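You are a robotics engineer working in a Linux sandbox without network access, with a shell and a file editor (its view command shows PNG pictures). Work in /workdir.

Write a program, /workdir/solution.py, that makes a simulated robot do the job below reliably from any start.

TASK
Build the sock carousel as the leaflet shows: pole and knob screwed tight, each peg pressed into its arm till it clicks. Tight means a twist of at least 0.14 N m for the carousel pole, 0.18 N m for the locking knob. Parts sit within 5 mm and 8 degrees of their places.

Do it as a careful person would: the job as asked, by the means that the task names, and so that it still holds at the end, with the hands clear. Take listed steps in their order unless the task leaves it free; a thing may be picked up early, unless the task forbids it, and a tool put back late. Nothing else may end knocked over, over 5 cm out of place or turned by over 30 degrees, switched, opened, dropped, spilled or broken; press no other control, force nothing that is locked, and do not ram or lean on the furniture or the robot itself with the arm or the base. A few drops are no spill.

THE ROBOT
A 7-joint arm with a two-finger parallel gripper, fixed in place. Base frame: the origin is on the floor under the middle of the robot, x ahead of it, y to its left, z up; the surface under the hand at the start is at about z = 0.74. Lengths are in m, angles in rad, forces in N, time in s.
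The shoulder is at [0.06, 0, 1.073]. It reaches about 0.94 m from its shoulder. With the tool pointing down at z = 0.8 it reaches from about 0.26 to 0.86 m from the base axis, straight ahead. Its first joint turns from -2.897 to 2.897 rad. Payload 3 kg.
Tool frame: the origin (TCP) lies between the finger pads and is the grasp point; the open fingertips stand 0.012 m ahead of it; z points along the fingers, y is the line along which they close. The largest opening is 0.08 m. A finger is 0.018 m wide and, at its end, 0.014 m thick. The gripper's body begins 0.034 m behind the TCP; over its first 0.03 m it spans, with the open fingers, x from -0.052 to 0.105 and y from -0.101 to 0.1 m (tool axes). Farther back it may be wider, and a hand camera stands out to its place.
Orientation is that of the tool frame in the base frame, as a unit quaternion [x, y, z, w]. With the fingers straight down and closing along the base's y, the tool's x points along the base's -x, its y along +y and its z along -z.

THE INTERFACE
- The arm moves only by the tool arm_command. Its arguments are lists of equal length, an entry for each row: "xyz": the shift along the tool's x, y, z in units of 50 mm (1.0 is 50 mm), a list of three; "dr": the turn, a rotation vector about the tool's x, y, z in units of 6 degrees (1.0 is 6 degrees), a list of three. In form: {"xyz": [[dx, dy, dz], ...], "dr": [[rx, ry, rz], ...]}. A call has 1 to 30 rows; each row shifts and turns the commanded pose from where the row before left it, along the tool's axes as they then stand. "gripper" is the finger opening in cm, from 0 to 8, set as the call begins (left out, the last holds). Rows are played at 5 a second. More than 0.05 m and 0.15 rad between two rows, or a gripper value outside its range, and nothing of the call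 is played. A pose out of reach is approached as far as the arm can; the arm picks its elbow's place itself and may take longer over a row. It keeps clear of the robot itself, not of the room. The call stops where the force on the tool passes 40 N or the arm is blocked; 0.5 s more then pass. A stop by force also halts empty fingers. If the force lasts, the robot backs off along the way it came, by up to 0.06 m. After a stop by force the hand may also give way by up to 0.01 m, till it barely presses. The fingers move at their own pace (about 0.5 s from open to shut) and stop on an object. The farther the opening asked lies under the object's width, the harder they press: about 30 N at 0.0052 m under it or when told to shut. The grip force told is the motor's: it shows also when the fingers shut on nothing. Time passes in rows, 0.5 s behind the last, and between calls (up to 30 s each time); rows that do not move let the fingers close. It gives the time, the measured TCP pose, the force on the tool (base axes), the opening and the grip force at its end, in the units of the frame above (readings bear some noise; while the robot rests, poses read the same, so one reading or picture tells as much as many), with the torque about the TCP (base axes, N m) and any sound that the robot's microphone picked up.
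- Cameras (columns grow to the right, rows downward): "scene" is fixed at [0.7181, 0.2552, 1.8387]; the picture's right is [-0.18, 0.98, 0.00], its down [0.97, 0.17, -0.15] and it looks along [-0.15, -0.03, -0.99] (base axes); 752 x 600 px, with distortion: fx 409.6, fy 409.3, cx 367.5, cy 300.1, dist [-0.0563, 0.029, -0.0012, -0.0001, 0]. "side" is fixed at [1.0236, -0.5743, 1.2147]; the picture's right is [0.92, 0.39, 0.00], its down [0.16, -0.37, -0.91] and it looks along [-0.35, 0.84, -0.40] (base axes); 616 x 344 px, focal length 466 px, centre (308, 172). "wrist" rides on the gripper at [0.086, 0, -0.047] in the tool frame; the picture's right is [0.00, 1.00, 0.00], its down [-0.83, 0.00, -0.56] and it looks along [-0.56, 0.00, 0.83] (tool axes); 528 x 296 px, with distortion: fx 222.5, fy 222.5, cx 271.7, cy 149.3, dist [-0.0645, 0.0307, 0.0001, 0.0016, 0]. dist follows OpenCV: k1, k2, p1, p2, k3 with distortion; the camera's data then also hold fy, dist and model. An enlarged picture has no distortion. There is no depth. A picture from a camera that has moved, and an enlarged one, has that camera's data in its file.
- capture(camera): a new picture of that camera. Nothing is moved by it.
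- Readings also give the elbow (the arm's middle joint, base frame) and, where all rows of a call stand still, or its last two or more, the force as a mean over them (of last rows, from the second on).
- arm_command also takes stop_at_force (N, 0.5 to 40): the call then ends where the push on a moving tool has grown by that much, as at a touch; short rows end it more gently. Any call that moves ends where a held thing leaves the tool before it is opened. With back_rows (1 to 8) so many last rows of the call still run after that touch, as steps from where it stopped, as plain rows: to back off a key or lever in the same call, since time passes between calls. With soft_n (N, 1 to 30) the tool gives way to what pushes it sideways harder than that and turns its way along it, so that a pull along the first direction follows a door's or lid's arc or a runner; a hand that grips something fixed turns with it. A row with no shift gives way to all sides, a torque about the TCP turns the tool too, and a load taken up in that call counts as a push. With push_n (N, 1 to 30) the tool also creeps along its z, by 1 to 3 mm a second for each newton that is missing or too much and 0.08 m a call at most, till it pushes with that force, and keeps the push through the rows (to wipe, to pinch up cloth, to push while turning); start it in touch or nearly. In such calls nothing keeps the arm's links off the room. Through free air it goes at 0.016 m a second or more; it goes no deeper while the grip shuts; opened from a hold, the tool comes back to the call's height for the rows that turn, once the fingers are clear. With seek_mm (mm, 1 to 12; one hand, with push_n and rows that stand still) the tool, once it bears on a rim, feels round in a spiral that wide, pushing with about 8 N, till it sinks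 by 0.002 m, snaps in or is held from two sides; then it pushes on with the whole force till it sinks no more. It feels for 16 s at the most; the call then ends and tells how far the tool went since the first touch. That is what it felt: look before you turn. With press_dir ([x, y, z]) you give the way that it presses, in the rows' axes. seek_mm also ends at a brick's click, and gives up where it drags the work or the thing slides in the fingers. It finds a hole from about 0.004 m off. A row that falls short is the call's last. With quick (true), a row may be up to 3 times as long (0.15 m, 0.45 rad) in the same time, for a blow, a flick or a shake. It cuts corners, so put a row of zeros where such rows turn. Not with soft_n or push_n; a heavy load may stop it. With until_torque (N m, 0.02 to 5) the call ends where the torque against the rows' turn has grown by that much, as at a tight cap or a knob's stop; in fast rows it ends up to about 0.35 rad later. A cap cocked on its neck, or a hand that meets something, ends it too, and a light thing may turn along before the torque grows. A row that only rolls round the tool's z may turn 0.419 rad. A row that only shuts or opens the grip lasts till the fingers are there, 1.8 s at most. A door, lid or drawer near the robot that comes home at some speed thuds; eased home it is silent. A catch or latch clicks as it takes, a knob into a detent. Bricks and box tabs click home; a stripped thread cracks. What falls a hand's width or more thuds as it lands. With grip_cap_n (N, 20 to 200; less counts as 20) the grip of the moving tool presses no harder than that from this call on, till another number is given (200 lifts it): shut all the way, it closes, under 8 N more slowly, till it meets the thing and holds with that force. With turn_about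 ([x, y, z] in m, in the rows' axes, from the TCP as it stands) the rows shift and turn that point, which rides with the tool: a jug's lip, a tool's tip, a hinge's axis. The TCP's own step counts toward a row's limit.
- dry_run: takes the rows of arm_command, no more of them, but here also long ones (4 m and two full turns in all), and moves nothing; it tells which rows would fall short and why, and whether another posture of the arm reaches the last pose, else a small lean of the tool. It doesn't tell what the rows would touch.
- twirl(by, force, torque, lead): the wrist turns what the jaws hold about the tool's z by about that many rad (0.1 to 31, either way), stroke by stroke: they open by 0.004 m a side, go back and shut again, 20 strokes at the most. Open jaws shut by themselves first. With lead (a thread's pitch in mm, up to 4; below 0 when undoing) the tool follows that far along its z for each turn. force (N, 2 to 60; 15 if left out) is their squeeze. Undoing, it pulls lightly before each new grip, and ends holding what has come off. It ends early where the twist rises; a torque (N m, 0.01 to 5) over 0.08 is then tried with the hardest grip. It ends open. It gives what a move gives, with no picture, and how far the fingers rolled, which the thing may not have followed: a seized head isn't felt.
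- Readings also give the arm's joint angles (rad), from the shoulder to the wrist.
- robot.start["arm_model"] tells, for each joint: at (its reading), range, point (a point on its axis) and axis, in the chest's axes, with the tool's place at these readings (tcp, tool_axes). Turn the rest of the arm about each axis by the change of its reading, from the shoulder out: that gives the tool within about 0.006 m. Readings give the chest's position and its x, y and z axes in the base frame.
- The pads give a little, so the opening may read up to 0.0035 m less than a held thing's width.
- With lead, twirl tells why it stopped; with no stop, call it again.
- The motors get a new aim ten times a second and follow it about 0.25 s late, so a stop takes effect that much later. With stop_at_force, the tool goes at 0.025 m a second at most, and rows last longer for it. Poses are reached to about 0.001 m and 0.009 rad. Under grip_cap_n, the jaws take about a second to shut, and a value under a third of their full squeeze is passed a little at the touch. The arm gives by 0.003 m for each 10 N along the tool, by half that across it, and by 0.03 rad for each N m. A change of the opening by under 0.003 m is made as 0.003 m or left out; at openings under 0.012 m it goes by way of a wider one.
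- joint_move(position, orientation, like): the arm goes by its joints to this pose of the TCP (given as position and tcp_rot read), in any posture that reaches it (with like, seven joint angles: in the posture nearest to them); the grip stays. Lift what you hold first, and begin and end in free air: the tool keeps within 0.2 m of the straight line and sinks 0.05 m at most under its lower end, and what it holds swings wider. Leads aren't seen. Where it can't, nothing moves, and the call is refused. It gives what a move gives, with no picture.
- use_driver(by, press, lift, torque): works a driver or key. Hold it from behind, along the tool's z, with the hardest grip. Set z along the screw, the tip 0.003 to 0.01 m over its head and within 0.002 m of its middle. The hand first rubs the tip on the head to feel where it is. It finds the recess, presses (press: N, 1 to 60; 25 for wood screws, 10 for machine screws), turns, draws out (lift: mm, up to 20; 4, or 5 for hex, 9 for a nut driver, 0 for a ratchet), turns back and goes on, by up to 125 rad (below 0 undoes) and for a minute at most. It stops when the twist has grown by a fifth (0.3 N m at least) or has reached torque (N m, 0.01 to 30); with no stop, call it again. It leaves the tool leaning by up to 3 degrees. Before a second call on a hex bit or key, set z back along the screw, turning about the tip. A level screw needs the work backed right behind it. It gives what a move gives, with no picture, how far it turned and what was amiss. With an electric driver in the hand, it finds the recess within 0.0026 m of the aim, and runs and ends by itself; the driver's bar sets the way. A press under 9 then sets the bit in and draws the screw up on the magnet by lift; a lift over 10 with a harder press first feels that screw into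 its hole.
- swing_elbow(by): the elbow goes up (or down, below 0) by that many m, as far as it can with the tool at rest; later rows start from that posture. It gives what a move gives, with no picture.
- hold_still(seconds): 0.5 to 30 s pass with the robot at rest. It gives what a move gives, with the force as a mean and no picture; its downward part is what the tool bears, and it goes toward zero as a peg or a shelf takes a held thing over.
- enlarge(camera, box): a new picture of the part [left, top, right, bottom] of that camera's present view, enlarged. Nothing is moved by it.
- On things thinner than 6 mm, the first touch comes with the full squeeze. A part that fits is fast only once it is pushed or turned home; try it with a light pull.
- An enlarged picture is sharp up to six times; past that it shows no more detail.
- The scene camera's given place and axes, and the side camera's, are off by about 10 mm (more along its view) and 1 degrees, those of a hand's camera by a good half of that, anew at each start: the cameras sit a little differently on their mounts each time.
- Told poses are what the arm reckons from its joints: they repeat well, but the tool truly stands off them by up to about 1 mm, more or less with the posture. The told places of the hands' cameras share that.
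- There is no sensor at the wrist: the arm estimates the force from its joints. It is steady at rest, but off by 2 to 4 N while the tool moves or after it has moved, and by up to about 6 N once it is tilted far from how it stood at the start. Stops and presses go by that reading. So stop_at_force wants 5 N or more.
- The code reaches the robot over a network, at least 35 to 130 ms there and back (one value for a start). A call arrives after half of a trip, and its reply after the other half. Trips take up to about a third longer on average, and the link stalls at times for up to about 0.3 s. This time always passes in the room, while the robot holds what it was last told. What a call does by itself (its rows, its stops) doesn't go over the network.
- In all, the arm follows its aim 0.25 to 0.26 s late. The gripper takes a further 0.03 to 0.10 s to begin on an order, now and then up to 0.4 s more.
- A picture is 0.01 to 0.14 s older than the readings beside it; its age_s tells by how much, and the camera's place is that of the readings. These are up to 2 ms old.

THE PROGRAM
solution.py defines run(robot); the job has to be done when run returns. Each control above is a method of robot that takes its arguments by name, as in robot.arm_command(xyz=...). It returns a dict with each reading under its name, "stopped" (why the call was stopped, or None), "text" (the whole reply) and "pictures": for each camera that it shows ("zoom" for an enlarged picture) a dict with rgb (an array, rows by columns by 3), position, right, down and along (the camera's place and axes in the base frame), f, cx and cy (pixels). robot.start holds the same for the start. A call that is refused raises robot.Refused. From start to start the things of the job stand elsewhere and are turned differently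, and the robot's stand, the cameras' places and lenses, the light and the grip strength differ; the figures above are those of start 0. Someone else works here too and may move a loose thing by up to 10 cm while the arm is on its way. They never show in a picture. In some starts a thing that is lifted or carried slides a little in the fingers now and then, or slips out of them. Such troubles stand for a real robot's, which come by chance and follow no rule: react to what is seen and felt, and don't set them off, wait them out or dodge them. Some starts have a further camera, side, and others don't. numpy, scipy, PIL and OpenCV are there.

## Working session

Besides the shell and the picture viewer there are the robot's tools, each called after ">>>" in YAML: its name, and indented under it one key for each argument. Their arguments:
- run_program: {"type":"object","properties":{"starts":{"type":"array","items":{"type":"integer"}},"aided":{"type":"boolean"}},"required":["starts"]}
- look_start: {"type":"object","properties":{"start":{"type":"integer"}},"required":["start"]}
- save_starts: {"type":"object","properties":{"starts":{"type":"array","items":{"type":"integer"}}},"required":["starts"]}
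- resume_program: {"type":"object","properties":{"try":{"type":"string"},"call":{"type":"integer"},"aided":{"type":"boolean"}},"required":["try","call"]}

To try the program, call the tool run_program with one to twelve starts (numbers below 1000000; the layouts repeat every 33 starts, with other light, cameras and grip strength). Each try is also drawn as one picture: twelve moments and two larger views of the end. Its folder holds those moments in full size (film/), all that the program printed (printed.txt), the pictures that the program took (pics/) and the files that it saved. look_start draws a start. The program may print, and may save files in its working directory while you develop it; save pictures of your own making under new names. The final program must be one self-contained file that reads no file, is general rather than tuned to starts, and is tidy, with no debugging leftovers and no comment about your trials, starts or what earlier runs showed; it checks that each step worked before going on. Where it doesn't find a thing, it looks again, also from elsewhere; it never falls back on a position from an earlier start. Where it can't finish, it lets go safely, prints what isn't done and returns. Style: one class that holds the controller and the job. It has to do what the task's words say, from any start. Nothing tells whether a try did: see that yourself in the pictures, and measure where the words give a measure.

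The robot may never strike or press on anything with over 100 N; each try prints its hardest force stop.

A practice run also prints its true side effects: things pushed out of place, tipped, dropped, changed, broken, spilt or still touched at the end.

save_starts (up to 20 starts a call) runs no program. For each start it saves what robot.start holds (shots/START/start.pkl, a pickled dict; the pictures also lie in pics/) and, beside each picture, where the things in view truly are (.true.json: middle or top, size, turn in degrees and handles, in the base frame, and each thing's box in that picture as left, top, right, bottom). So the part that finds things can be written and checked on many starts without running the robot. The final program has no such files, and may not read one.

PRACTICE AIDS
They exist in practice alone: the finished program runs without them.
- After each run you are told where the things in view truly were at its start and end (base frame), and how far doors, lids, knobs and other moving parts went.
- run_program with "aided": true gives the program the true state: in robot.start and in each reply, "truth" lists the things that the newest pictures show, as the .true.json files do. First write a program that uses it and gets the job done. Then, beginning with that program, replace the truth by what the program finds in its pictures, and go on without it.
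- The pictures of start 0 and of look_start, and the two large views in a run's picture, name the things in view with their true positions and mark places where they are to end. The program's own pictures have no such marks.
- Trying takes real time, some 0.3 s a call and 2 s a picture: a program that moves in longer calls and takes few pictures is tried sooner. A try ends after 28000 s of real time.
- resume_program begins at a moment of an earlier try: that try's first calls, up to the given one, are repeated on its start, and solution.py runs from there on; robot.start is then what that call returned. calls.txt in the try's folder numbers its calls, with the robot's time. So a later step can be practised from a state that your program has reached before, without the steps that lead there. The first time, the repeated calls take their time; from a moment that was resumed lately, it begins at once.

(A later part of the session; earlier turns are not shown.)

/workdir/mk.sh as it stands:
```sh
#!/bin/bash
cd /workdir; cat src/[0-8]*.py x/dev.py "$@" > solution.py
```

```bash
cd /workdir && grep -n "^@\|snug\|^!" runs/048_start106/debug.txt; cat src/00_head.py src/10_geom.py src/20_kin.py src/40_vision.py
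```

```text
2:@ 300 advance peg 0
27:@ 313 advance knob 0
29:> snug_up knob
53:  snug -4.1
54:@ 325 advance peg 0
98:@ 346 advance peg 0
"""Builds the sock carousel: pole, hub, five arms, knob, five pegs.

Parts are found by their colours and measured by fitting their shapes to the edges in the pictures.
Grasps are chosen by a search that checks reach and clearance; every step is checked before the next.
"""
import itertools
from types import SimpleNamespace as Record

import cv2
import numpy as np
from scipy.optimize import least_squares
from scipy.spatial import ConvexHull, cKDTree
from scipy.spatial.transform import Rotation

MM = 0.001
DEG = np.pi / 180
X, Y, Z = np.eye(3)
TABLE = 0.74
TRAY_FLOOR = TABLE + 4 * MM


# ---------------------------------------------------------------- poses

def pose(position=(0, 0, 0), rotation=None):
    T = np.eye(4)
    T[:3, 3] = position
    if rotation is not None:
        T[:3, :3] = rotation
    return T


def inverse(T):
    return pose(-T[:3, :3].T @ T[:3, 3], T[:3, :3].T)


def apply(T, points):
    return np.asarray(points) @ T[:3, :3].T + T[:3, 3]


def turn(rotation_vector):
    return Rotation.from_rotvec(rotation_vector).as_matrix()


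def turn_between(A, B):
    """The rotation vector that takes pose A's axes to pose B's, in A's axes."""
    return Rotation.from_matrix(A[:3, :3].T @ B[:3, :3]).as_rotvec()


def about_z(angle):
    angle = np.asarray(angle, float)
    R = np.zeros(angle.shape + (3, 3))
    R[..., 0, 0] = R[..., 1, 1] = np.cos(angle)
    R[..., 1, 0] = np.sin(angle)
    R[..., 0, 1] = -R[..., 1, 0]
    R[..., 2, 2] = 1
    return R


def unit(vector):
    vector = np.asarray(vector, float)
    return vector / np.maximum(np.linalg.norm(vector, axis=-1, keepdims=True), 1e-12)


def heading(angle):
    return np.array([np.cos(angle), np.sin(angle), 0.0])


def bearing(vector):
    return np.arctan2(vector[1], vector[0])


def wrapped(angle, period=2 * np.pi):
    return (angle + period / 2) % period - period / 2


def angle_between(a, b):
    return np.arccos(np.clip(unit(a) @ unit(b), -1, 1))


def least_turn(a, b):
    """The smallest rotation that takes direction a to direction b."""
    return turn(unit(np.cross(a, b)) * angle_between(a, b))


def shifted(T, shift):
    return pose(T[:3, 3] + shift, T[:3, :3])


def nudged(T, step):
    """T moved by step: a shift and a turn, both in T's own axes."""
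    return T @ pose(step[:3], turn(step[3:6]))


def facing_down(azimuth, pitch=0.0, roll=0.0):
    """Tool axes with x towards azimuth; a positive pitch swings the fingers that way."""
    return about_z(azimuth) @ np.diag([1.0, -1.0, -1.0]) @ turn(pitch * Y) @ turn(roll * X)


# ---------------------------------------------------------------- the arm's kinematics

SHOULDER = np.array([0.06, 0.0, 1.073])
LINKS = [(0, 0, 0), (0, 0, -90), (0, 0.316, 90), (0.0825, 0, 90), (-0.0825, 0.384, -90), (0, 0, 90), (0.088, 0.207, 90)]
TWISTS = [turn(twist * DEG * X) for _, _, twist in LINKS]
JOINT_LOW = np.array([-2.862, -1.728, -2.862, 0.105, -2.862, -0.576, -3.648])
JOINT_HIGH = np.array([2.862, 1.728, 2.862, 3.037, 2.862, 3.124, 2.077])


def link_frames(joints):
    """Origin and axes of each link, the last being the tool's, for one or many postures."""
    angles = np.asarray(joints) * (1, 1, 1, -1, 1, -1, 1) + (0, 0, 0, 0, 0, np.pi, np.pi)
    p, R, frames = SHOULDER, np.eye(3), []
    for k, (a, d, _) in enumerate(LINKS):
        p = p + R[..., 0] * a
        R = R @ TWISTS[k] @ about_z(angles[..., k])
        p = p + R[..., 2] * d
        frames.append((p, R))
    return frames


def postures(tools, count=48):
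    """Elbow-up joint angles for each tool pose, over a sweep of the last joint; NaN where there are none."""
    R, p = tools[:, None, :3, :3], tools[:, None, :3, 3]
    q7 = np.linspace(JOINT_LOW[6], JOINT_HIGH[6], count)
    R6 = R @ about_z(-q7 - np.pi) @ TWISTS[6].T
    back = np.einsum('...ji,...j->...i', R6, SHOULDER - (p - 0.207 * R[..., 2] - 0.088 * R6[..., 0]))
    upper, fore = np.hypot(0.316, 0.0825), np.hypot(0.384, 0.0825)
    solutions = []
    with np.errstate(invalid='ignore'):
        q4 = np.arccos(((back ** 2).sum(-1) - upper ** 2 - fore ** 2) / (2 * upper * fore))
        q4 = q4 + np.arctan2(0.0825, 0.316) + np.arctan2(0.0825, 0.384)
        R34 = TWISTS[3] @ about_z(-q4)
        in_forearm = np.array([-0.0825, 0, -0.316]) @ R34 - (-0.0825, 0.384, 0)
        swing = np.arcsin(in_forearm[..., 1] / np.hypot(back[..., 0], back[..., 1]))
        for bend in (swing, np.pi - swing):
            bend = bend - np.arctan2(back[..., 1], back[..., 0])
            R56 = TWISTS[5] @ about_z(bend)
            v = np.einsum('...ij,...j->...i', R56, back) * np.sign(in_forearm[..., :1])
            q5 = np.arctan2(-v[..., 1], v[..., 0])
            R3 = R6 @ np.swapaxes(R34 @ TWISTS[4] @ about_z(q5) @ R56, -1, -2)
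            for s in (1, -1):
                solutions.append(np.stack([
                    np.arctan2(s * R3[..., 1, 2], s * R3[..., 0, 2]), s * np.arccos(np.clip(R3[..., 2, 2], -1, 1)),
                    np.arctan2(s * R3[..., 2, 1], -s * R3[..., 2, 0]), q4, q5,
                    wrapped(np.pi - bend - 1.3) + 1.3, q7 + 0 * q4], -1))
    return np.concatenate(solutions, 1)


def strain(joints):
    """How awkward postures are: near a stop or full stretch, or with the elbow swung out. Infinite if unfit."""
    room = np.minimum(joints - JOINT_LOW, JOINT_HIGH - joints)
    swing = joints[..., 2] * np.minimum(1, 0.4 + np.abs(joints[..., 1]))
    cost = (swing ** 2 + 0.15 * joints[..., 4] ** 2 + 30 * (np.maximum(0.3 - room, 0) ** 2).sum(-1)
            + 12 * np.maximum(0.9 - joints[..., 3], 0) ** 2 + 3 * np.minimum(joints[..., 1] + 0.3, 0) ** 2)
    fit = (room.min(-1) > 0.04) & (np.abs(joints[..., [2, 4]]) < (1.5, 1.9)).all(-1) & (joints[..., 3] > 0.55)
    return np.where(fit, cost, np.inf)


def best_postures(tools, count=96):
    """The easiest posture for each tool pose, and its strain."""
    options = postures(np.asarray(tools).reshape(-1, 4, 4), count)
    cost = strain(options)
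    pick = np.arange(len(cost)), cost.argmin(1)
    return options[pick], cost[pick]


# ---------------------------------------------------------------- pictures

def make_view(picture):
    """A picture as a pinhole view, with the pose that the robot tells for its camera."""
    rgb = np.ascontiguousarray(picture['rgb'])
    f, cx, cy = picture['f'], picture['cx'] - 0.5, picture['cy'] - 0.5
    if picture.get('dist') is not None:
        K = np.array([[f, 0, cx], [0, picture.get('fy', f), cy], [0, 0, 1]])
        rgb = cv2.undistort(rgb, K, np.array(picture['dist'], float), None, np.array([[f, 0, cx], [0, f, cy], [0, 0, 1]]))
    u, _, vt = np.linalg.svd(np.array([picture['right'], picture['down'], picture['along']]).T)
    return Record(rgb=rgb, smooth=cv2.GaussianBlur(rgb.astype(np.float32), (0, 0), 0.8), f=f, centre=np.array([cx, cy]),
                  size=np.array(rgb.shape[1::-1]), told=pose(picture['position'], u @ vt))


def pixels(view, points):
    """Where points, given in the camera's axes, show in the picture."""
    return view.f * points[..., :2] / np.maximum(points[..., 2:], 1e-3) + view.centre


def rays(view, where):
    """The directions, in the camera's axes, in which pixels look."""
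    xy = (np.asarray(where, float) - view.centre) / view.f
    return np.concatenate([xy, np.ones(xy.shape[:-1] + (1,))], -1)


def sample(image, where):
    where = where.astype(np.float32)
    return cv2.remap(image, where[..., 0], where[..., 1], cv2.INTER_LINEAR, borderMode=cv2.BORDER_REPLICATE)


def tint(rgb, colour):
    """How strongly colours lean towards pink, blue or green, whatever their brightness."""
    r, g, b = np.moveaxis(np.asarray(rgb, np.float32), -1, 0)
    lean = {'pink': r - g, 'blue': b - r, 'green': g - (r + b) / 2}[colour]
    return lean / (r + g + b + 30)


def first_hit(shape, T, directions):
    """How far along each ray from the origin the shape at pose T is met (infinite for a miss)."""
    eye = inverse(T)[:3, 3]
    directions = directions @ T[:3, :3]
    units = unit(directions)
    nearest = np.full(len(directions), np.inf)
    for piece in shape.pieces:
        near = np.linalg.norm(np.cross(units, piece.middle - eye), axis=1) < piece.radius
        if near.any():
            height = piece.faces[:, :3] @ eye + piece.faces[:, 3]
            rate = directions[near] @ piece.faces[:, :3].T
            t = -height / np.where(np.abs(rate) < 1e-12, 1e-12, rate)
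            enter = np.where(rate < 0, t, -np.inf).max(1)
            leave = np.where(rate >= 0, t, np.inf).min(1)
            nearest[near] = np.minimum(nearest[near], np.where((enter < leave) & (leave > 0), enter, np.inf))
    return nearest


def spread_along(edges, view, T, step):
    """Points every step pixels along edges, with the picture's normals to the right of their way."""
    ends = pixels(view, apply(T, edges))
    way = ends[:, 1] - ends[:, 0]
    lengths = np.minimum(np.linalg.norm(way, axis=1), 3000) + 1e-9
    total = np.cumsum(lengths)
    at = np.arange(step / 2, total[-1], step)
    k = np.searchsorted(total, at)
    part = 1 - (total[k] - at) / lengths[k]
    return edges[k, 0] + part[:, None] * (edges[k, 1] - edges[k, 0]), unit(way[k]) @ np.array([[0, 1], [-1, 0]])


def expected_edges(shape, T, view, others=(), step=5):
    """Points of the shape (at T in the camera's axes) where the picture should show an edge."""
    points, normals, sharp = [np.zeros((0, 3))], [np.zeros((0, 2))], [np.zeros(0, bool)]
    face_on = inverse(T)[2, 3] > shape.corners[:, 2].max() and len(shape.rims)
    if face_on:
        p, n = spread_along(shape.rims, view, T, step)
        free = first_hit(shape, T, apply(T, p)) > 0.985
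        points, normals, sharp = [p[free]], [n[free]], [np.ones(free.sum(), bool)]
    if shape.outlined or not face_on:
        for piece in shape.pieces:
            flat = pixels(view, apply(T, piece.corners)).astype(np.float32)
            loop = piece.corners[cv2.convexHull(flat, clockwise=True, returnPoints=False)[:, 0]]
            p, n = spread_along(rim(loop), view, T, step)
            free = np.isinf(first_hit(shape, T, rays(view, pixels(view, apply(T, p)) + 2 * n)))
            points, normals, sharp = points + [p[free]], normals + [n[free]], sharp + [np.zeros(free.sum(), bool)]
    points, normals, sharp = np.vstack(points), np.vstack(normals), np.concatenate(sharp)
    seen = apply(T, points)
    where = pixels(view, seen)
    keep = np.all((where > 4) & (where < view.size - 5), axis=1) & (seen[:, 2] > 0.02)
    for other, at in others:
        for offset in (-3, 3):
            if keep.any():
                depth = first_hit(other, at, rays(view, where[keep] + offset * normals[keep]))
                alike = other.colour == shape.colour == 'pink'
                keep[keep] = np.isinf(depth) if alike else depth > seen[keep, 2] - 2 * MM
    return points[keep], normals[keep], sharp[keep]


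def edge_profiles(view, where, normals, sharp, colour, reach):
    """How much the picture looks like the expected edge at each pixel's step along the normals."""
    steps = np.arange(-reach - 3, reach + 4)
    line = where[:, None] + steps[None, :, None] * normals[:, None]
    along = 1.2 * normals[:, None, ::-1] * (1, -1)
    colours = sum(sample(view.smooth, line + k * along) for k in (-1, 0, 1)) / 3
    light = colours.mean(-1)
    slope = np.linalg.norm(colours[:, 4:-2] - colours[:, 2:-4], axis=-1)
    wide = np.linalg.norm(colours[:, 6:] - colours[:, :-6], axis=-1)
    strength = np.maximum(slope - 0.3 * wide, 0) / (light[:, 3:-3] + 40)
    strength = strength / (strength + 0.04)
    darker = np.clip(0.3 + 8 * (light[:, :-6] - light[:, 6:]) / (light[:, 3:-3] + 40), 0, 1)
    if colour == 'white':
        gate = np.where(sharp[:, None], np.maximum(darker, 0.4), 1.0)
    elif colour == 'black':
        gate = 1 - darker
    else:
        lean = tint(colours, colour)
        paler = np.clip((lean[:, :-6] - lean[:, 6:]) / 0.08, 0, 1)
        gate = np.where(sharp[:, None], np.maximum(darker, paler), paler)
    inside = np.all((line[:, 3:-3] > 1) & (line[:, 3:-3] < view.size - 2), axis=-1)
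    return strength * gate * inside, slope


def nearest_edges(strength, slope, expected, width):
    """For each profile the offset of the best edge near the expected offset, and its strength."""
    reach = strength.shape[1] // 2
    peak = (slope[:, 1:-1] >= slope[:, :-2]) & (slope[:, 1:-1] > slope[:, 2:])
    offsets = np.arange(-reach + 1, reach)
    score = strength[:, 1:-1] * peak * np.exp(-0.5 * ((offsets - expected[:, None]) / width) ** 2)
    k = score.argmax(1) + 1
    rows = np.arange(len(k))
    a, b, c = slope[rows, k - 1], slope[rows, k], slope[rows, k + 1]
    fine = np.clip(0.5 * (a - c) / np.minimum(a - 2 * b + c, -1e-6), -0.5, 0.5)
    return k - reach + fine, np.where(score.max(1) > 0.02, strength[rows, k], 0)


def align(sightings, place, sigma, reach, start=None):
    """Finds the parameters at which shapes best fit the edges in their views.

    sightings: (shape, view, things that may hide it) each; place(parameters): each shape's pose in its
    camera's axes; sigma: how far each parameter may be from zero; reach: how far edges are sought, in m.
    """
    sigma = np.asarray(sigma, float)
    x = np.zeros(len(sigma)) if start is None else start / sigma
    chance = np.random.default_rng(0)
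    result = Record(values=x * sigma, match=0.0, matches=np.zeros(len(sightings)), count=0, error=sigma)
    for level, span in enumerate((reach, reach / 3, 0, 0)):
        poses = place(x * sigma)
        varied = [place((x + 0.01 * e) * sigma) for e in np.eye(len(x))]
        sets = []
        for k, (shape, view, others) in enumerate(sightings):
            points, normals, sharp = expected_edges(shape, poses[k], view, others)
            if len(points):
                seen = apply(poses[k], points)
                where = pixels(view, seen)
                scale = view.f / np.median(seen[:, 2])
                steps = int(np.clip(span * scale, 0, 120)) + 5
                J = np.stack([((pixels(view, apply(v[k], points)) - where) * normals).sum(1) / 0.01 for v in varied], 1)
                strength, slope = edge_profiles(view, where, normals, sharp, shape.colour, steps)
                sets.append(Record(k=k, J=J, strength=strength, slope=slope, steps=steps,
                                   slack=np.hypot(0.7, 0.12 * MM * scale)))
        if not sets:
            return result
        dx = vote(sets, x, chance) if span else np.zeros(len(x))
        for width in (3, 2, 1.5, 1.5):
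            H, g = np.eye(len(x)), -x
            for s in sets:
                offset, s.found = nearest_edges(s.strength, s.slope, s.J @ dx, 1.5 * width * s.slack)
                s.miss = (offset - s.J @ dx) / s.slack
                weight = 0.2 * s.found / (1 + (s.miss / width) ** 2) ** 2 / s.slack ** 2
                H, g = H + s.J.T @ (weight[:, None] * s.J), g + s.J.T @ (weight * offset)
            dx = np.linalg.solve(H, g)
        x = x + dx
    good = [(np.abs(s.miss) < 2) & (s.found > 0.25) for s in sets]
    for s, hits in zip(sets, good):
        result.matches[s.k] = hits.mean()
    result.values, result.error = x * sigma, np.sqrt(np.diag(np.linalg.inv(H))) * sigma
    result.match, result.count = np.concatenate(good).mean(), sum(map(len, good))
    return result


def vote(sets, x, chance):
    """The step in the parameters that lays the most points on edges, by a narrowing random search."""
    every = max(1, sum(len(s.J) for s in sets) // 300)
    stiffness = np.eye(len(x)) + sum((s.J / s.steps).T @ (s.J / s.steps) for s in sets) * 5 / sum(len(s.J) for s in sets)
    scatter = np.linalg.cholesky(np.linalg.inv(stiffness)).T
    best = np.zeros((1, len(x)))
    for size in (1.0, 0.5, 0.25, 0.12, 0.06):
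        trials = np.vstack([best, best[chance.integers(len(best), size=500)]
                            + size * chance.normal(size=(500, len(x))) @ scatter])
        score, count = np.zeros(len(trials)), 0
        for s in sets:
            blur = max(1, int(0.12 * size * s.steps))
            strength = cv2.dilate(s.strength[::every].astype(np.float32), np.ones((1, 2 * blur - 1), np.uint8))
            strength = cv2.blur(strength, (2 * blur + 1, 1))
            at = np.rint(s.J[::every] @ trials.T).astype(int) + s.steps
            inside = (at >= 0) & (at <= 2 * s.steps)
            score += (np.take_along_axis(strength, np.clip(at, 0, 2 * s.steps), 1) * inside).sum(0)
            count += len(strength)
        best = trials[np.argsort(0.004 * ((x + trials) ** 2).sum(1) - score / count)[:12]]
    return best[0]
```

```bash
cd /workdir && cat src/45_spot.py src/47_hand.py
```

```text
# ---------------------------------------------------------------- finding things

def ramp(values, low, high):
    return np.clip((values - low) / (high - low), 0, 1)


def evidence(view, kind, camera):
    """Maps of how much each pixel looks like that kind of thing (0 to 1), and of the tones in which it stands out."""
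    scale = min(view.f * max(-camera[2, 2], 0.4) / (camera[2, 3] - TABLE), 3000)

    def morph(image, operation, width):
        size = int(width * scale) // 2 * 2 + 3
        padded = cv2.copyMakeBorder(image, size, size, size, size, cv2.BORDER_REPLICATE)
        return cv2.morphologyEx(padded, operation, np.ones((size, size), np.uint8))[size:-size, size:-size]

    r, g, b = np.moveaxis(view.smooth, -1, 0)
    total, palest, colour = r + g + b + 30, view.smooth.min(-1), SHAPES[kind].colour
    pink = ramp((r - g) / total, 0.09, 0.18) * ramp((b - g) / total, -0.04, 0)
    if colour == 'pink':
        sign = pink
    elif colour == 'blue':
        sign = ramp((b - r) / total, 0.1, 0.2) * ramp((b - g) / total, 0.02, 0.07)
    elif colour == 'green':  # the peg tray is the one that holds something pink
        green = ramp((g - np.maximum(r, b)) / total, 0.04, 0.09)
        patches = cv2.connectedComponents(morph((green + pink > 0.3).astype(np.uint8), cv2.MORPH_DILATE, 0.01))[1]
        sign = morph(green * (np.isin(patches, patches[pink > 0.8]) == (kind == 'peg tray')), cv2.MORPH_CLOSE, 0.07)
    else:  # white things are lighter than what is round them, or else a little warmer in hue than the grey table
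        grey, light, warmth = ramp(palest / (view.smooth.max(-1) + 1), 0.62, 0.76), np.log(r + palest + 40), (r - b) / total
        warmth -= np.percentile(np.append(warmth[(grey == 1) & (palest > 60)], 0), 20)
        cream = grey * ramp(warmth, 0.008, 0.016) * ramp(warmth, 0.065, 0.05)
        if kind == 'leaflet':
            marks = grey * ramp(morph(light, cv2.MORPH_BLACKHAT, 0.015), 0.06, 0.12)
            printed = morph(morph(marks, cv2.MORPH_DILATE, 0.09), cv2.MORPH_ERODE, 0.07)
            grey, light, cream = (morph(image, cv2.MORPH_CLOSE, 0.03) for image in (grey, light, cream))
            return np.stack([grey * printed, 5 * light, cream], -1)
        ground = morph(light, cv2.MORPH_OPEN, 0.19 if kind == 'foot' else 0.04)
        return np.stack([np.maximum(grey * ramp(light - ground, 0.08, 0.2), cream), 5 * light, cream], -1)
    return np.stack([sign, sign], -1)


def make_stance(kind, tilt):
    """A way of resting on the ground, with probe points inside the thing and in pairs across its outline."""
    shape, chance = SHAPES[kind], np.random.default_rng(0)
    rotation = turn(tilt[1] * DEG * Y) @ turn(tilt[0] * DEG * X)
    inner = []
    for piece in shape.pieces[:1] if shape.colour == 'green' else shape.pieces:
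        points = chance.uniform(piece.corners.min(0), piece.corners.max(0), (200000 if kind == 'leaflet' else 4000, 3))
        inner.append(points[(points @ piece.faces[:, :3].T + piece.faces[:, 3]).max(1) < -1.2 * MM])
    inner = np.vstack(inner)
    step = max(4 * MM, np.ptp(inner, axis=0).max() / 28)
    inner = inner[np.unique(np.floor(inner / step), axis=0, return_index=True)[1]]
    middle = np.append((inner @ rotation.T).mean(0)[:2], (shape.corners @ rotation.T)[:, 2].min())
    rest = pose(-middle, rotation)
    inner = apply(rest, inner)
    edge = inner[chance.integers(len(inner), size=8000)]
    outward = step * unit(chance.normal(size=(8000, 3)) * (1, 1, 0))
    free = cKDTree(inner[:, :2]).query((edge + 1.6 * outward)[:, :2])[0] > 1.2 * step
    edge, outward = edge[free][:60], outward[free][:60]
    is_round = np.ptp(np.linalg.norm(edge[:, :2], axis=1)) < 15 * MM
    yaws = np.arange(-120, -15, 6) if kind == 'leaflet' else np.arange(0, 360, 360 if is_round else 10)
    return Record(rest=rest, step=step, inner=chance.permutation(inner)[:80], yaws=yaws * DEG,
                  pairs=np.vstack([edge - 0.3 * outward, edge + 1.6 * outward]))


def depth_map(view, bodies):
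    """How far the nearest of the bodies (shapes posed in the camera's axes) is at each pixel."""
    width, height = view.size
    directions = rays(view, np.stack(np.meshgrid(np.arange(0, width, 2), np.arange(0, height, 2)), -1).reshape(-1, 2))
    depth = np.full(len(directions), 9.0)
    for shape, T in bodies:
        depth = np.minimum(depth, first_hit(shape, T, directions))
    depth = cv2.resize(depth.reshape((height + 1) // 2, -1), (int(width), int(height)), interpolation=cv2.INTER_NEAREST)
    return cv2.erode(depth, np.ones((3, 3), np.uint8))


def probe(view, maps, depth, points):
    """The maps' values at points (in the camera's axes), and which of them can be seen at all."""
    where = np.rint(pixels(view, points)).astype(int)
    inside = np.all((where >= 0) & (where < view.size), axis=-1)
    column, row = np.moveaxis(np.clip(where, 0, view.size - 1), -1, 0)
    return maps[row, column], inside & (points[..., 2] < depth[row, column] + 8 * MM)


def likeness(view, camera, maps, depth, stance, places):
    """How well a stance explains the evidence at places (x, y, z, yaw), from 0 to 1."""
    def mean(values, seen):
        return (values * seen).sum(1) / (0.75 * seen.sum(1) + 0.25 * seen.shape[1])

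    into = inverse(camera)
    axes = (into[:3, :3] @ about_z(places[:, 3])).transpose(0, 2, 1).astype(np.float32)
    points = np.vstack([stance.inner, stance.pairs]).astype(np.float32) @ axes
    found, seen = probe(view, maps, depth, points + apply(into, places[:, :3])[:, None].astype(np.float32))
    count = len(stance.inner)
    (inside, outside), visible = np.split(found[:, count:, 1:], 2, axis=1), np.logical_and(*np.split(seen[:, count:], 2, axis=1))
    return np.sqrt(mean(found[:, :count, 0], seen[:, :count]) * mean(ramp((inside - outside).max(-1), 0.15, 0.7), visible))


def on_level(view, camera, where, level, ground):
    """The points on the ground under those that show at these pixels and lie at that level."""
    ways = rays(view, where) @ camera[:3, :3].T
    ways = ways[ways[:, 2] < -0.2]
    points = camera[:3, 3] + ways * ((level - camera[2, 3]) / ways[:, 2:])
    points[:, 2] = ground(points)
    return points[np.isfinite(points[:, 2])]


def spot(view, camera, maps, depth, stance, ground, count=5):
    """The likeliest poses of a thing in one stance, with their scores; ground gives the height under points."""
    rows, columns = np.nonzero(((maps[..., 0] > 0.5) & (depth > 0))[::2, ::2])
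    seeds = on_level(view, camera, np.stack([columns, rows], 1) * 2, TRAY_FLOOR + stance.inner[:, 2].mean(), ground)
    seeds = seeds[np.unique(np.rint(seeds[:, :2] / (1.5 * stance.step)), axis=0, return_index=True)[1]]
    if not len(seeds):
        return []
    chance = np.random.default_rng(0)
    places = np.vstack([np.column_stack([seeds, bearing(seeds.T) + yaw]) for yaw in stance.yaws])
    scores = np.concatenate([likeness(view, camera, maps, depth, stance, places[k:k + 2000]) for k in range(0, len(places), 2000)])
    found = []
    for _ in range(count):
        best = places[scores.argmax()]
        near = np.linalg.norm(places[:, :2] - best[:2], axis=1) < 5 * stance.step
        scores[near & (np.abs(wrapped(places[:, 3] - best[3])) < 35 * DEG)] = -1
        for size in (2, 1, 0.5):
            trials = best + size * chance.normal(size=(150, 4)) * (stance.step, stance.step, 0, 4 * DEG)
            trials[0] = best
            trials[:, 2] = ground(trials[:, :3])
            trials = trials[np.isfinite(trials[:, 2])]
            trial_scores = likeness(view, camera, maps, depth, stance, trials)
            best = trials[trial_scores.argmax()]
        found.append((trial_scores.max(), pose(best[:3], about_z(best[3])) @ stance.rest))
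    return found


def spot_standing_pole(view, camera, depth, ground, count=3):
    """Like spot, but by the outline alone: a standing pole is dim but for its collar."""
    rows, columns = np.nonzero(depth[::2, ::2] > 0)
    seeds = on_level(view, camera, np.stack([columns, rows], 1) * 2, TRAY_FLOOR + 0.12, ground)
    sides = [(0, side * radius, z) for side in (1, -1) for radius, z in [(11, z) for z in range(20, 100, 12)] + [(6, 140), (6, 155)]]
    outline = np.vstack([circle(16, 121, count=16)[2:-1], sides]) * MM
    outward = 2 * MM * unit(outline * (1, 1, 0))
    into, scores = inverse(camera), [np.zeros(0)]
    for part in np.array_split(seeds, len(seeds) // 4000 + 1):
        axes = (into[:3, :3] @ about_z(bearing((part - camera[:3, 3]).T))).transpose(0, 2, 1)
        (inside, seen), (outside, _) = [probe(view, view.smooth, depth, points @ axes + apply(into, part)[:, None])
                                        for points in (outline - outward, outline + outward)]
        step = (inside - outside) / (inside.mean(-1, keepdims=True) + 30)
        collar, shaft = ramp(step[:, :13].mean(-1), 0.02, 0.12), ramp(np.linalg.norm(step[:, 13:], axis=-1), 0.04, 0.15)
        scores.append(np.sqrt((collar * seen[:, :13]).mean(1) * (shaft * seen[:, 13:]).mean(1)))
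    scores, found = np.concatenate(scores), []
    for _ in range(min(count, len(seeds))):
        found.append((scores.max(), pose(seeds[scores.argmax()])))
        scores[np.linalg.norm(seeds - found[-1][1][:3, 3], axis=1) < 0.02] = 0
    return found


# How things rest, as roll and pitch in degrees: first the usual way, then the ways in which they may have fallen.
TILTS = {'arm tray': [(0, 0)], 'peg tray': [(0, 0)], 'leaflet': [(0, 0)], 'foot': [(0, 0)], 'pole': [(0, 88.4)], 'peg': [(0, 82)],
         'hub': [(0, 0), (0, 90), (0, 148), (0, 180)], 'knob': [(0, 0), (0, 116), (0, 180)],
         'arm': [(0, 0), (90, -3.3), (-90, -3.3), (180, 6.7)]}
STANCES = {kind: [make_stance(kind, tilt) for tilt in tilts] for kind, tilts in TILTS.items()}
# What it takes to believe in a thing: its likeness, the share of its edges found, their sum, the share of it in sight.
PROOF = {'arm tray': (0.6, 0.6, 1.45, 0.75), 'peg tray': (0.6, 0.6, 1.45, 0.75), 'leaflet': (0.6, 0.7, 1.52, 0.65),
         'foot': (0.88, 0.7, 1.65, 0.75), 'pole': (0.75, 0.78, 1.65, 0.6), 'hub': (0.5, 0.4, 1.2, 0.5),
         'arm': (0.6, 0.6, 1.57, 0.6), 'knob': (0.5, 0.5, 1.25, 0.4), 'peg': (0.45, 0.5, 1.2, 0.15)}


# ---------------------------------------------------------------- the hand and its grasps

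# Boxes (x, x, y, y, z, z in mm) in the tool's axes, mirrored in y. Those of the palm carry a small margin.
PALM = np.reshape([(-25, 25, 0, 104, -50, -33.2), (-34, 34, 0, 104, -104, -48), (-54, 0, 0, 20, -88, -38),
                   (0, 108, 0, 26, -104, -33.2), (-50, 50, 0, 50, -240, -104)], (-1, 3, 2)) * MM
FINGER = np.reshape([(-8.8, 8.8, 0, 14, -6, 12), (-10.5, 10.5, 0, 20, -15, -6), (-10.5, 10.5, 0, 26.5, -34, -15)], (-1, 3, 2)) * MM
# Balls (x, y, z and radius in mm) round the wrist and the forearm, in the forearm's axes, and how far they may sway.
FOREARM = np.array([(0, 0, 0, 68), (0, 75, 0, 65), (0, 85, -70, 48), (0, 70, -140, 48), (0, 20, -210, 70), (0, 0, -290, 75)]) * MM
SWAY = np.array([0, 35, -35]) * MM
RELEASE, RETREAT, HOVER = 10 * MM, 45 * MM, 35 * MM
# Where parts are gripped: the point and the width in mm, and a cost.
SITES = {
    'pole': [((0, 0, 152), 12, 0), ((0, 0, 95), 22, 0.2), ((0, 0, 80), 22, 0.1), ((0, 0, 62), 22, 0.1),
             ((0, 0, 45), 22, 0.4), ((0, 0, 28), 22, 0.8), ((0, 0, 137), 12, 0.6)],
    'hub': [((0, 0, 35), 24, 0), ((0, 0, 17), 64, 0.8)],
    'arm': [((50, 0, 14), 7, 0), ((70, 0, 11), 7, 0.7), ((95, 0, 9), 7, 1.2)],
    'arm on its side': [((36, 0, 11), 22, 0), ((137, 0, 5), 10, 0.3)],
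    'knob': [((0, 0, 19), 38, 0), ((0, 0, 1), 60.6, 2.0)],
    'peg': [((0, 0, 52), 22, 0), ((0, 0, 37), 15.2, 1.0), ((0, 0, 24), 11, 1.2), ((0, 0, 10), 9, 1.6)],
}


def backed(tool, distance=RETREAT):
    return tool @ pose(-distance * Z)


def hand_distance(points, opening, cap):
    """How near points, given in the tool's axes, come to the hand: below zero inside it, and cap at most."""
    points, gap = np.column_stack([points[:, 0], np.abs(points[:, 1]), points[:, 2]]), cap
    for boxes in (*PALM[:, None], FINGER + [[0], [opening / 2], [0]]):
        (x0, y0, z0), (x1, y1, z1) = boxes[..., 0].min(0) - cap, boxes[..., 1].max(0) + cap
        near = points[(points[:, 2] > z0) & (points[:, 2] < z1) & (points[:, 1] < y1) & (points[:, 0] > x0) & (points[:, 0] < x1), None]
        if len(near):
            beyond = np.maximum(boxes[..., 0] - near, near - boxes[..., 1])
            gap = min(gap, (np.linalg.norm(np.maximum(beyond, 0), axis=2) + np.minimum(beyond.max(2), 0)).min())
    return gap


def inside_hand(points, openings):
    """Which of the points, given in the tool's axes, lie inside a hand with the matching opening."""
    x, y, z = np.ascontiguousarray(points.T)
    return np.any([(x0 < x) & (x < x1) & (y0 < side) & (side < y1) & (z0 < z) & (z < z1)
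                   for boxes, side in ((PALM, np.abs(y)), (FINGER, np.abs(y) - openings / 2))
                   for (x0, x1), (y0, y1), (z0, z1) in boxes], axis=0)


def hand_corners(opening):
    corners = np.vstack([block(*box) for box in (*PALM, *FINGER + [[0], [opening / 2], [0]])])
    return np.vstack([corners, corners * (1, -1, 1)])


def square_pinches(kind, T):
    """Where the jaws close squarely on a part at pose T: the point, the azimuth of the tool's x, the width and a cost."""
    level = abs(T[2, 2]) < 0.9
    along = bearing(T[:3, 2] if level and kind != 'arm' else T[:3, 0])
    sites = SITES['arm on its side' if kind == 'arm' and abs(T[2, 1]) > 0.7 else kind]
    return [(apply(T, np.array(site) * MM), along + skew * DEG, width * MM, cost)
            for site, width, cost in sites for skew in range(0, 180, 180 if level or kind == 'arm' else 15)]


def squaring(kind, T, jaws):
    """The turn, as a rotation vector, by which jaws that close along a direction square up a part at pose T."""
    own = jaws @ T[:3, :3]
    across = T[:3, :3] @ (own * ((np.abs(own) == np.abs(own).max()) if kind == 'arm' else (1, 1, 0)))
    return unit(np.cross(across, jaws)) * angle_between(across, jaws)


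def rough_pinches(kind, T):
    """Likewise for a lying peg that is only to be moved: end to end, or askew."""
    along, cloud = bearing(T[:3, 2]), apply(T, SHAPES[kind].cloud)
    point = T[:3, 3] + 30 * MM * heading(along) + 2 * MM * Z
    pinches = [(point, along + (90 + skew) * DEG, 60 * MM, 1.3 + 0.05 * abs(skew)) for skew in (0, 7, -7)]
    for (site, _, cost), skew in itertools.product(SITES[kind], (15, -15, 30, -30, 45, -45)):
        point, azimuth = apply(T, np.array(site) * MM), along + skew * DEG
        across = (cloud - point) @ about_z(azimuth)
        span = across[np.abs(across[:, 0]) < 10 * MM, 1]
        point += (span.max() + span.min()) / 2 * heading(azimuth + np.pi / 2)
        pinches.append((point, azimuth, np.ptp(span), cost / 3 + 0.8 + abs(skew) / 35))
    return pinches


def make_grasps(kind, T, rough):
    """Tool poses that close on a part at pose T, with the part's width, its pose once gripped, and a cost."""
    leans = (0, -10, 10) if rough else (0, -6, 6, -12, 12) if abs(T[2, 2]) < 0.9 or kind == 'arm' else (0,)
    slants = np.arange(-67.5, 68, 7.5) if abs(T[2, 2]) < 0.9 else np.arange(-90, 91, 15)
    backs = [(back, 0) for back in (0, 3, 6, 8.5, 10)]  # how far the TCP stays back along the fingers, and how far up
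    backs = np.array(backs + [(0, 6), (0, 10), (6, 5)] * rough)[:, ::-1 if kind == 'peg' and T[2, 2] > 0.9 else 1]
    middle, tools, rows = apply(T, SHAPES[kind].cloud.mean(0)), [], []
    askew = rough and kind == 'peg'
    pinches = (rough_pinches if askew else square_pinches)(kind, T)
    for (point, azimuth, width, cost), flip, lean in itertools.product(pinches, (0, np.pi), leans):
        leaning = turn(lean * DEG * heading(azimuth))
        twist = np.zeros(3) if askew else squaring(kind, T, leaning @ heading(azimuth + np.pi / 2))
        gripped = pose(point, turn(twist)) @ pose(-point) @ T
        cost += 8 * np.linalg.norm((point - middle)[:2]) + 3 * np.linalg.norm(twist)
        fan = np.tile(pose(point), (len(slants), len(backs), 1, 1))
        fan[..., :3, :3] = (leaning @ facing_down(azimuth + flip) @ turn(np.outer(slants * DEG, Y)))[:, None]
        fan[..., :3, 3] += (backs[:, 1:] * Z - backs[:, :1] * fan[..., :3, 2]) * MM
        tools.append(fan.reshape(-1, 4, 4))
        rows += [(width, gripped, cost + 0.004 * back ** 2) for back in backs.sum(1)] * len(slants)
    widths, gripped, costs = map(np.array, zip(*rows))
    return Record(tools=np.vstack(tools), widths=widths, gripped=gripped, costs=costs, rough=rough)


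def awkwardness(tools, most_lean=0.35):
    """A cost for tool poses that slant or whose jaws are not level. Infinite if unfit or plainly out of reach."""
    slant, lean = np.arccos(np.clip(-tools[:, 2, 2], -1, 1)), np.abs(tools[:, 2, 1])
    wrist = tools[:, :3, 3] - 0.207 * tools[:, :3, 2] - SHOULDER
    along = (wrist * tools[:, :3, 2]).sum(1)
    stretch = np.hypot(along, np.linalg.norm(wrist - along[:, None] * tools[:, :3, 2], axis=1) - 0.088)
    cost = 0.5 * slant ** 2 + 6 * np.maximum(slant - 60 * DEG, 0) + (lean / most_lean) ** 2
    return np.where((slant < 95 * DEG) & (lean < most_lean) & (stretch < 0.72), cost, np.inf)


def tightness(gap):
    return 0.15 * max(0, 5 - gap / MM)
```

```bash
cd /workdir && ./mk.sh x/full.py && tail -8 solution.py
```

```text
    setattr(Dev,name,g)
for _n in 'travel jump view_from observe survey calibrate pick put_down attach insert release check_seated screw_pole tighten_pole twirl screw_knob snug_up press_peg locate_carousel plan plan_shove slide return_tray'.split():
    if hasattr(Dev,_n): _trace(_n)
def run(robot):
    c=Dev(robot)
    try: c.build()
    finally:
        c.save();import resource;print('t %d cpu %.0f MB %d'%(c.reply['time_s'],time.process_time(),resource.getrusage(0).ru_maxrss/1024),len(c.errors),'; '.join(list(dict.fromkeys(c.errors))[:5]))
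```

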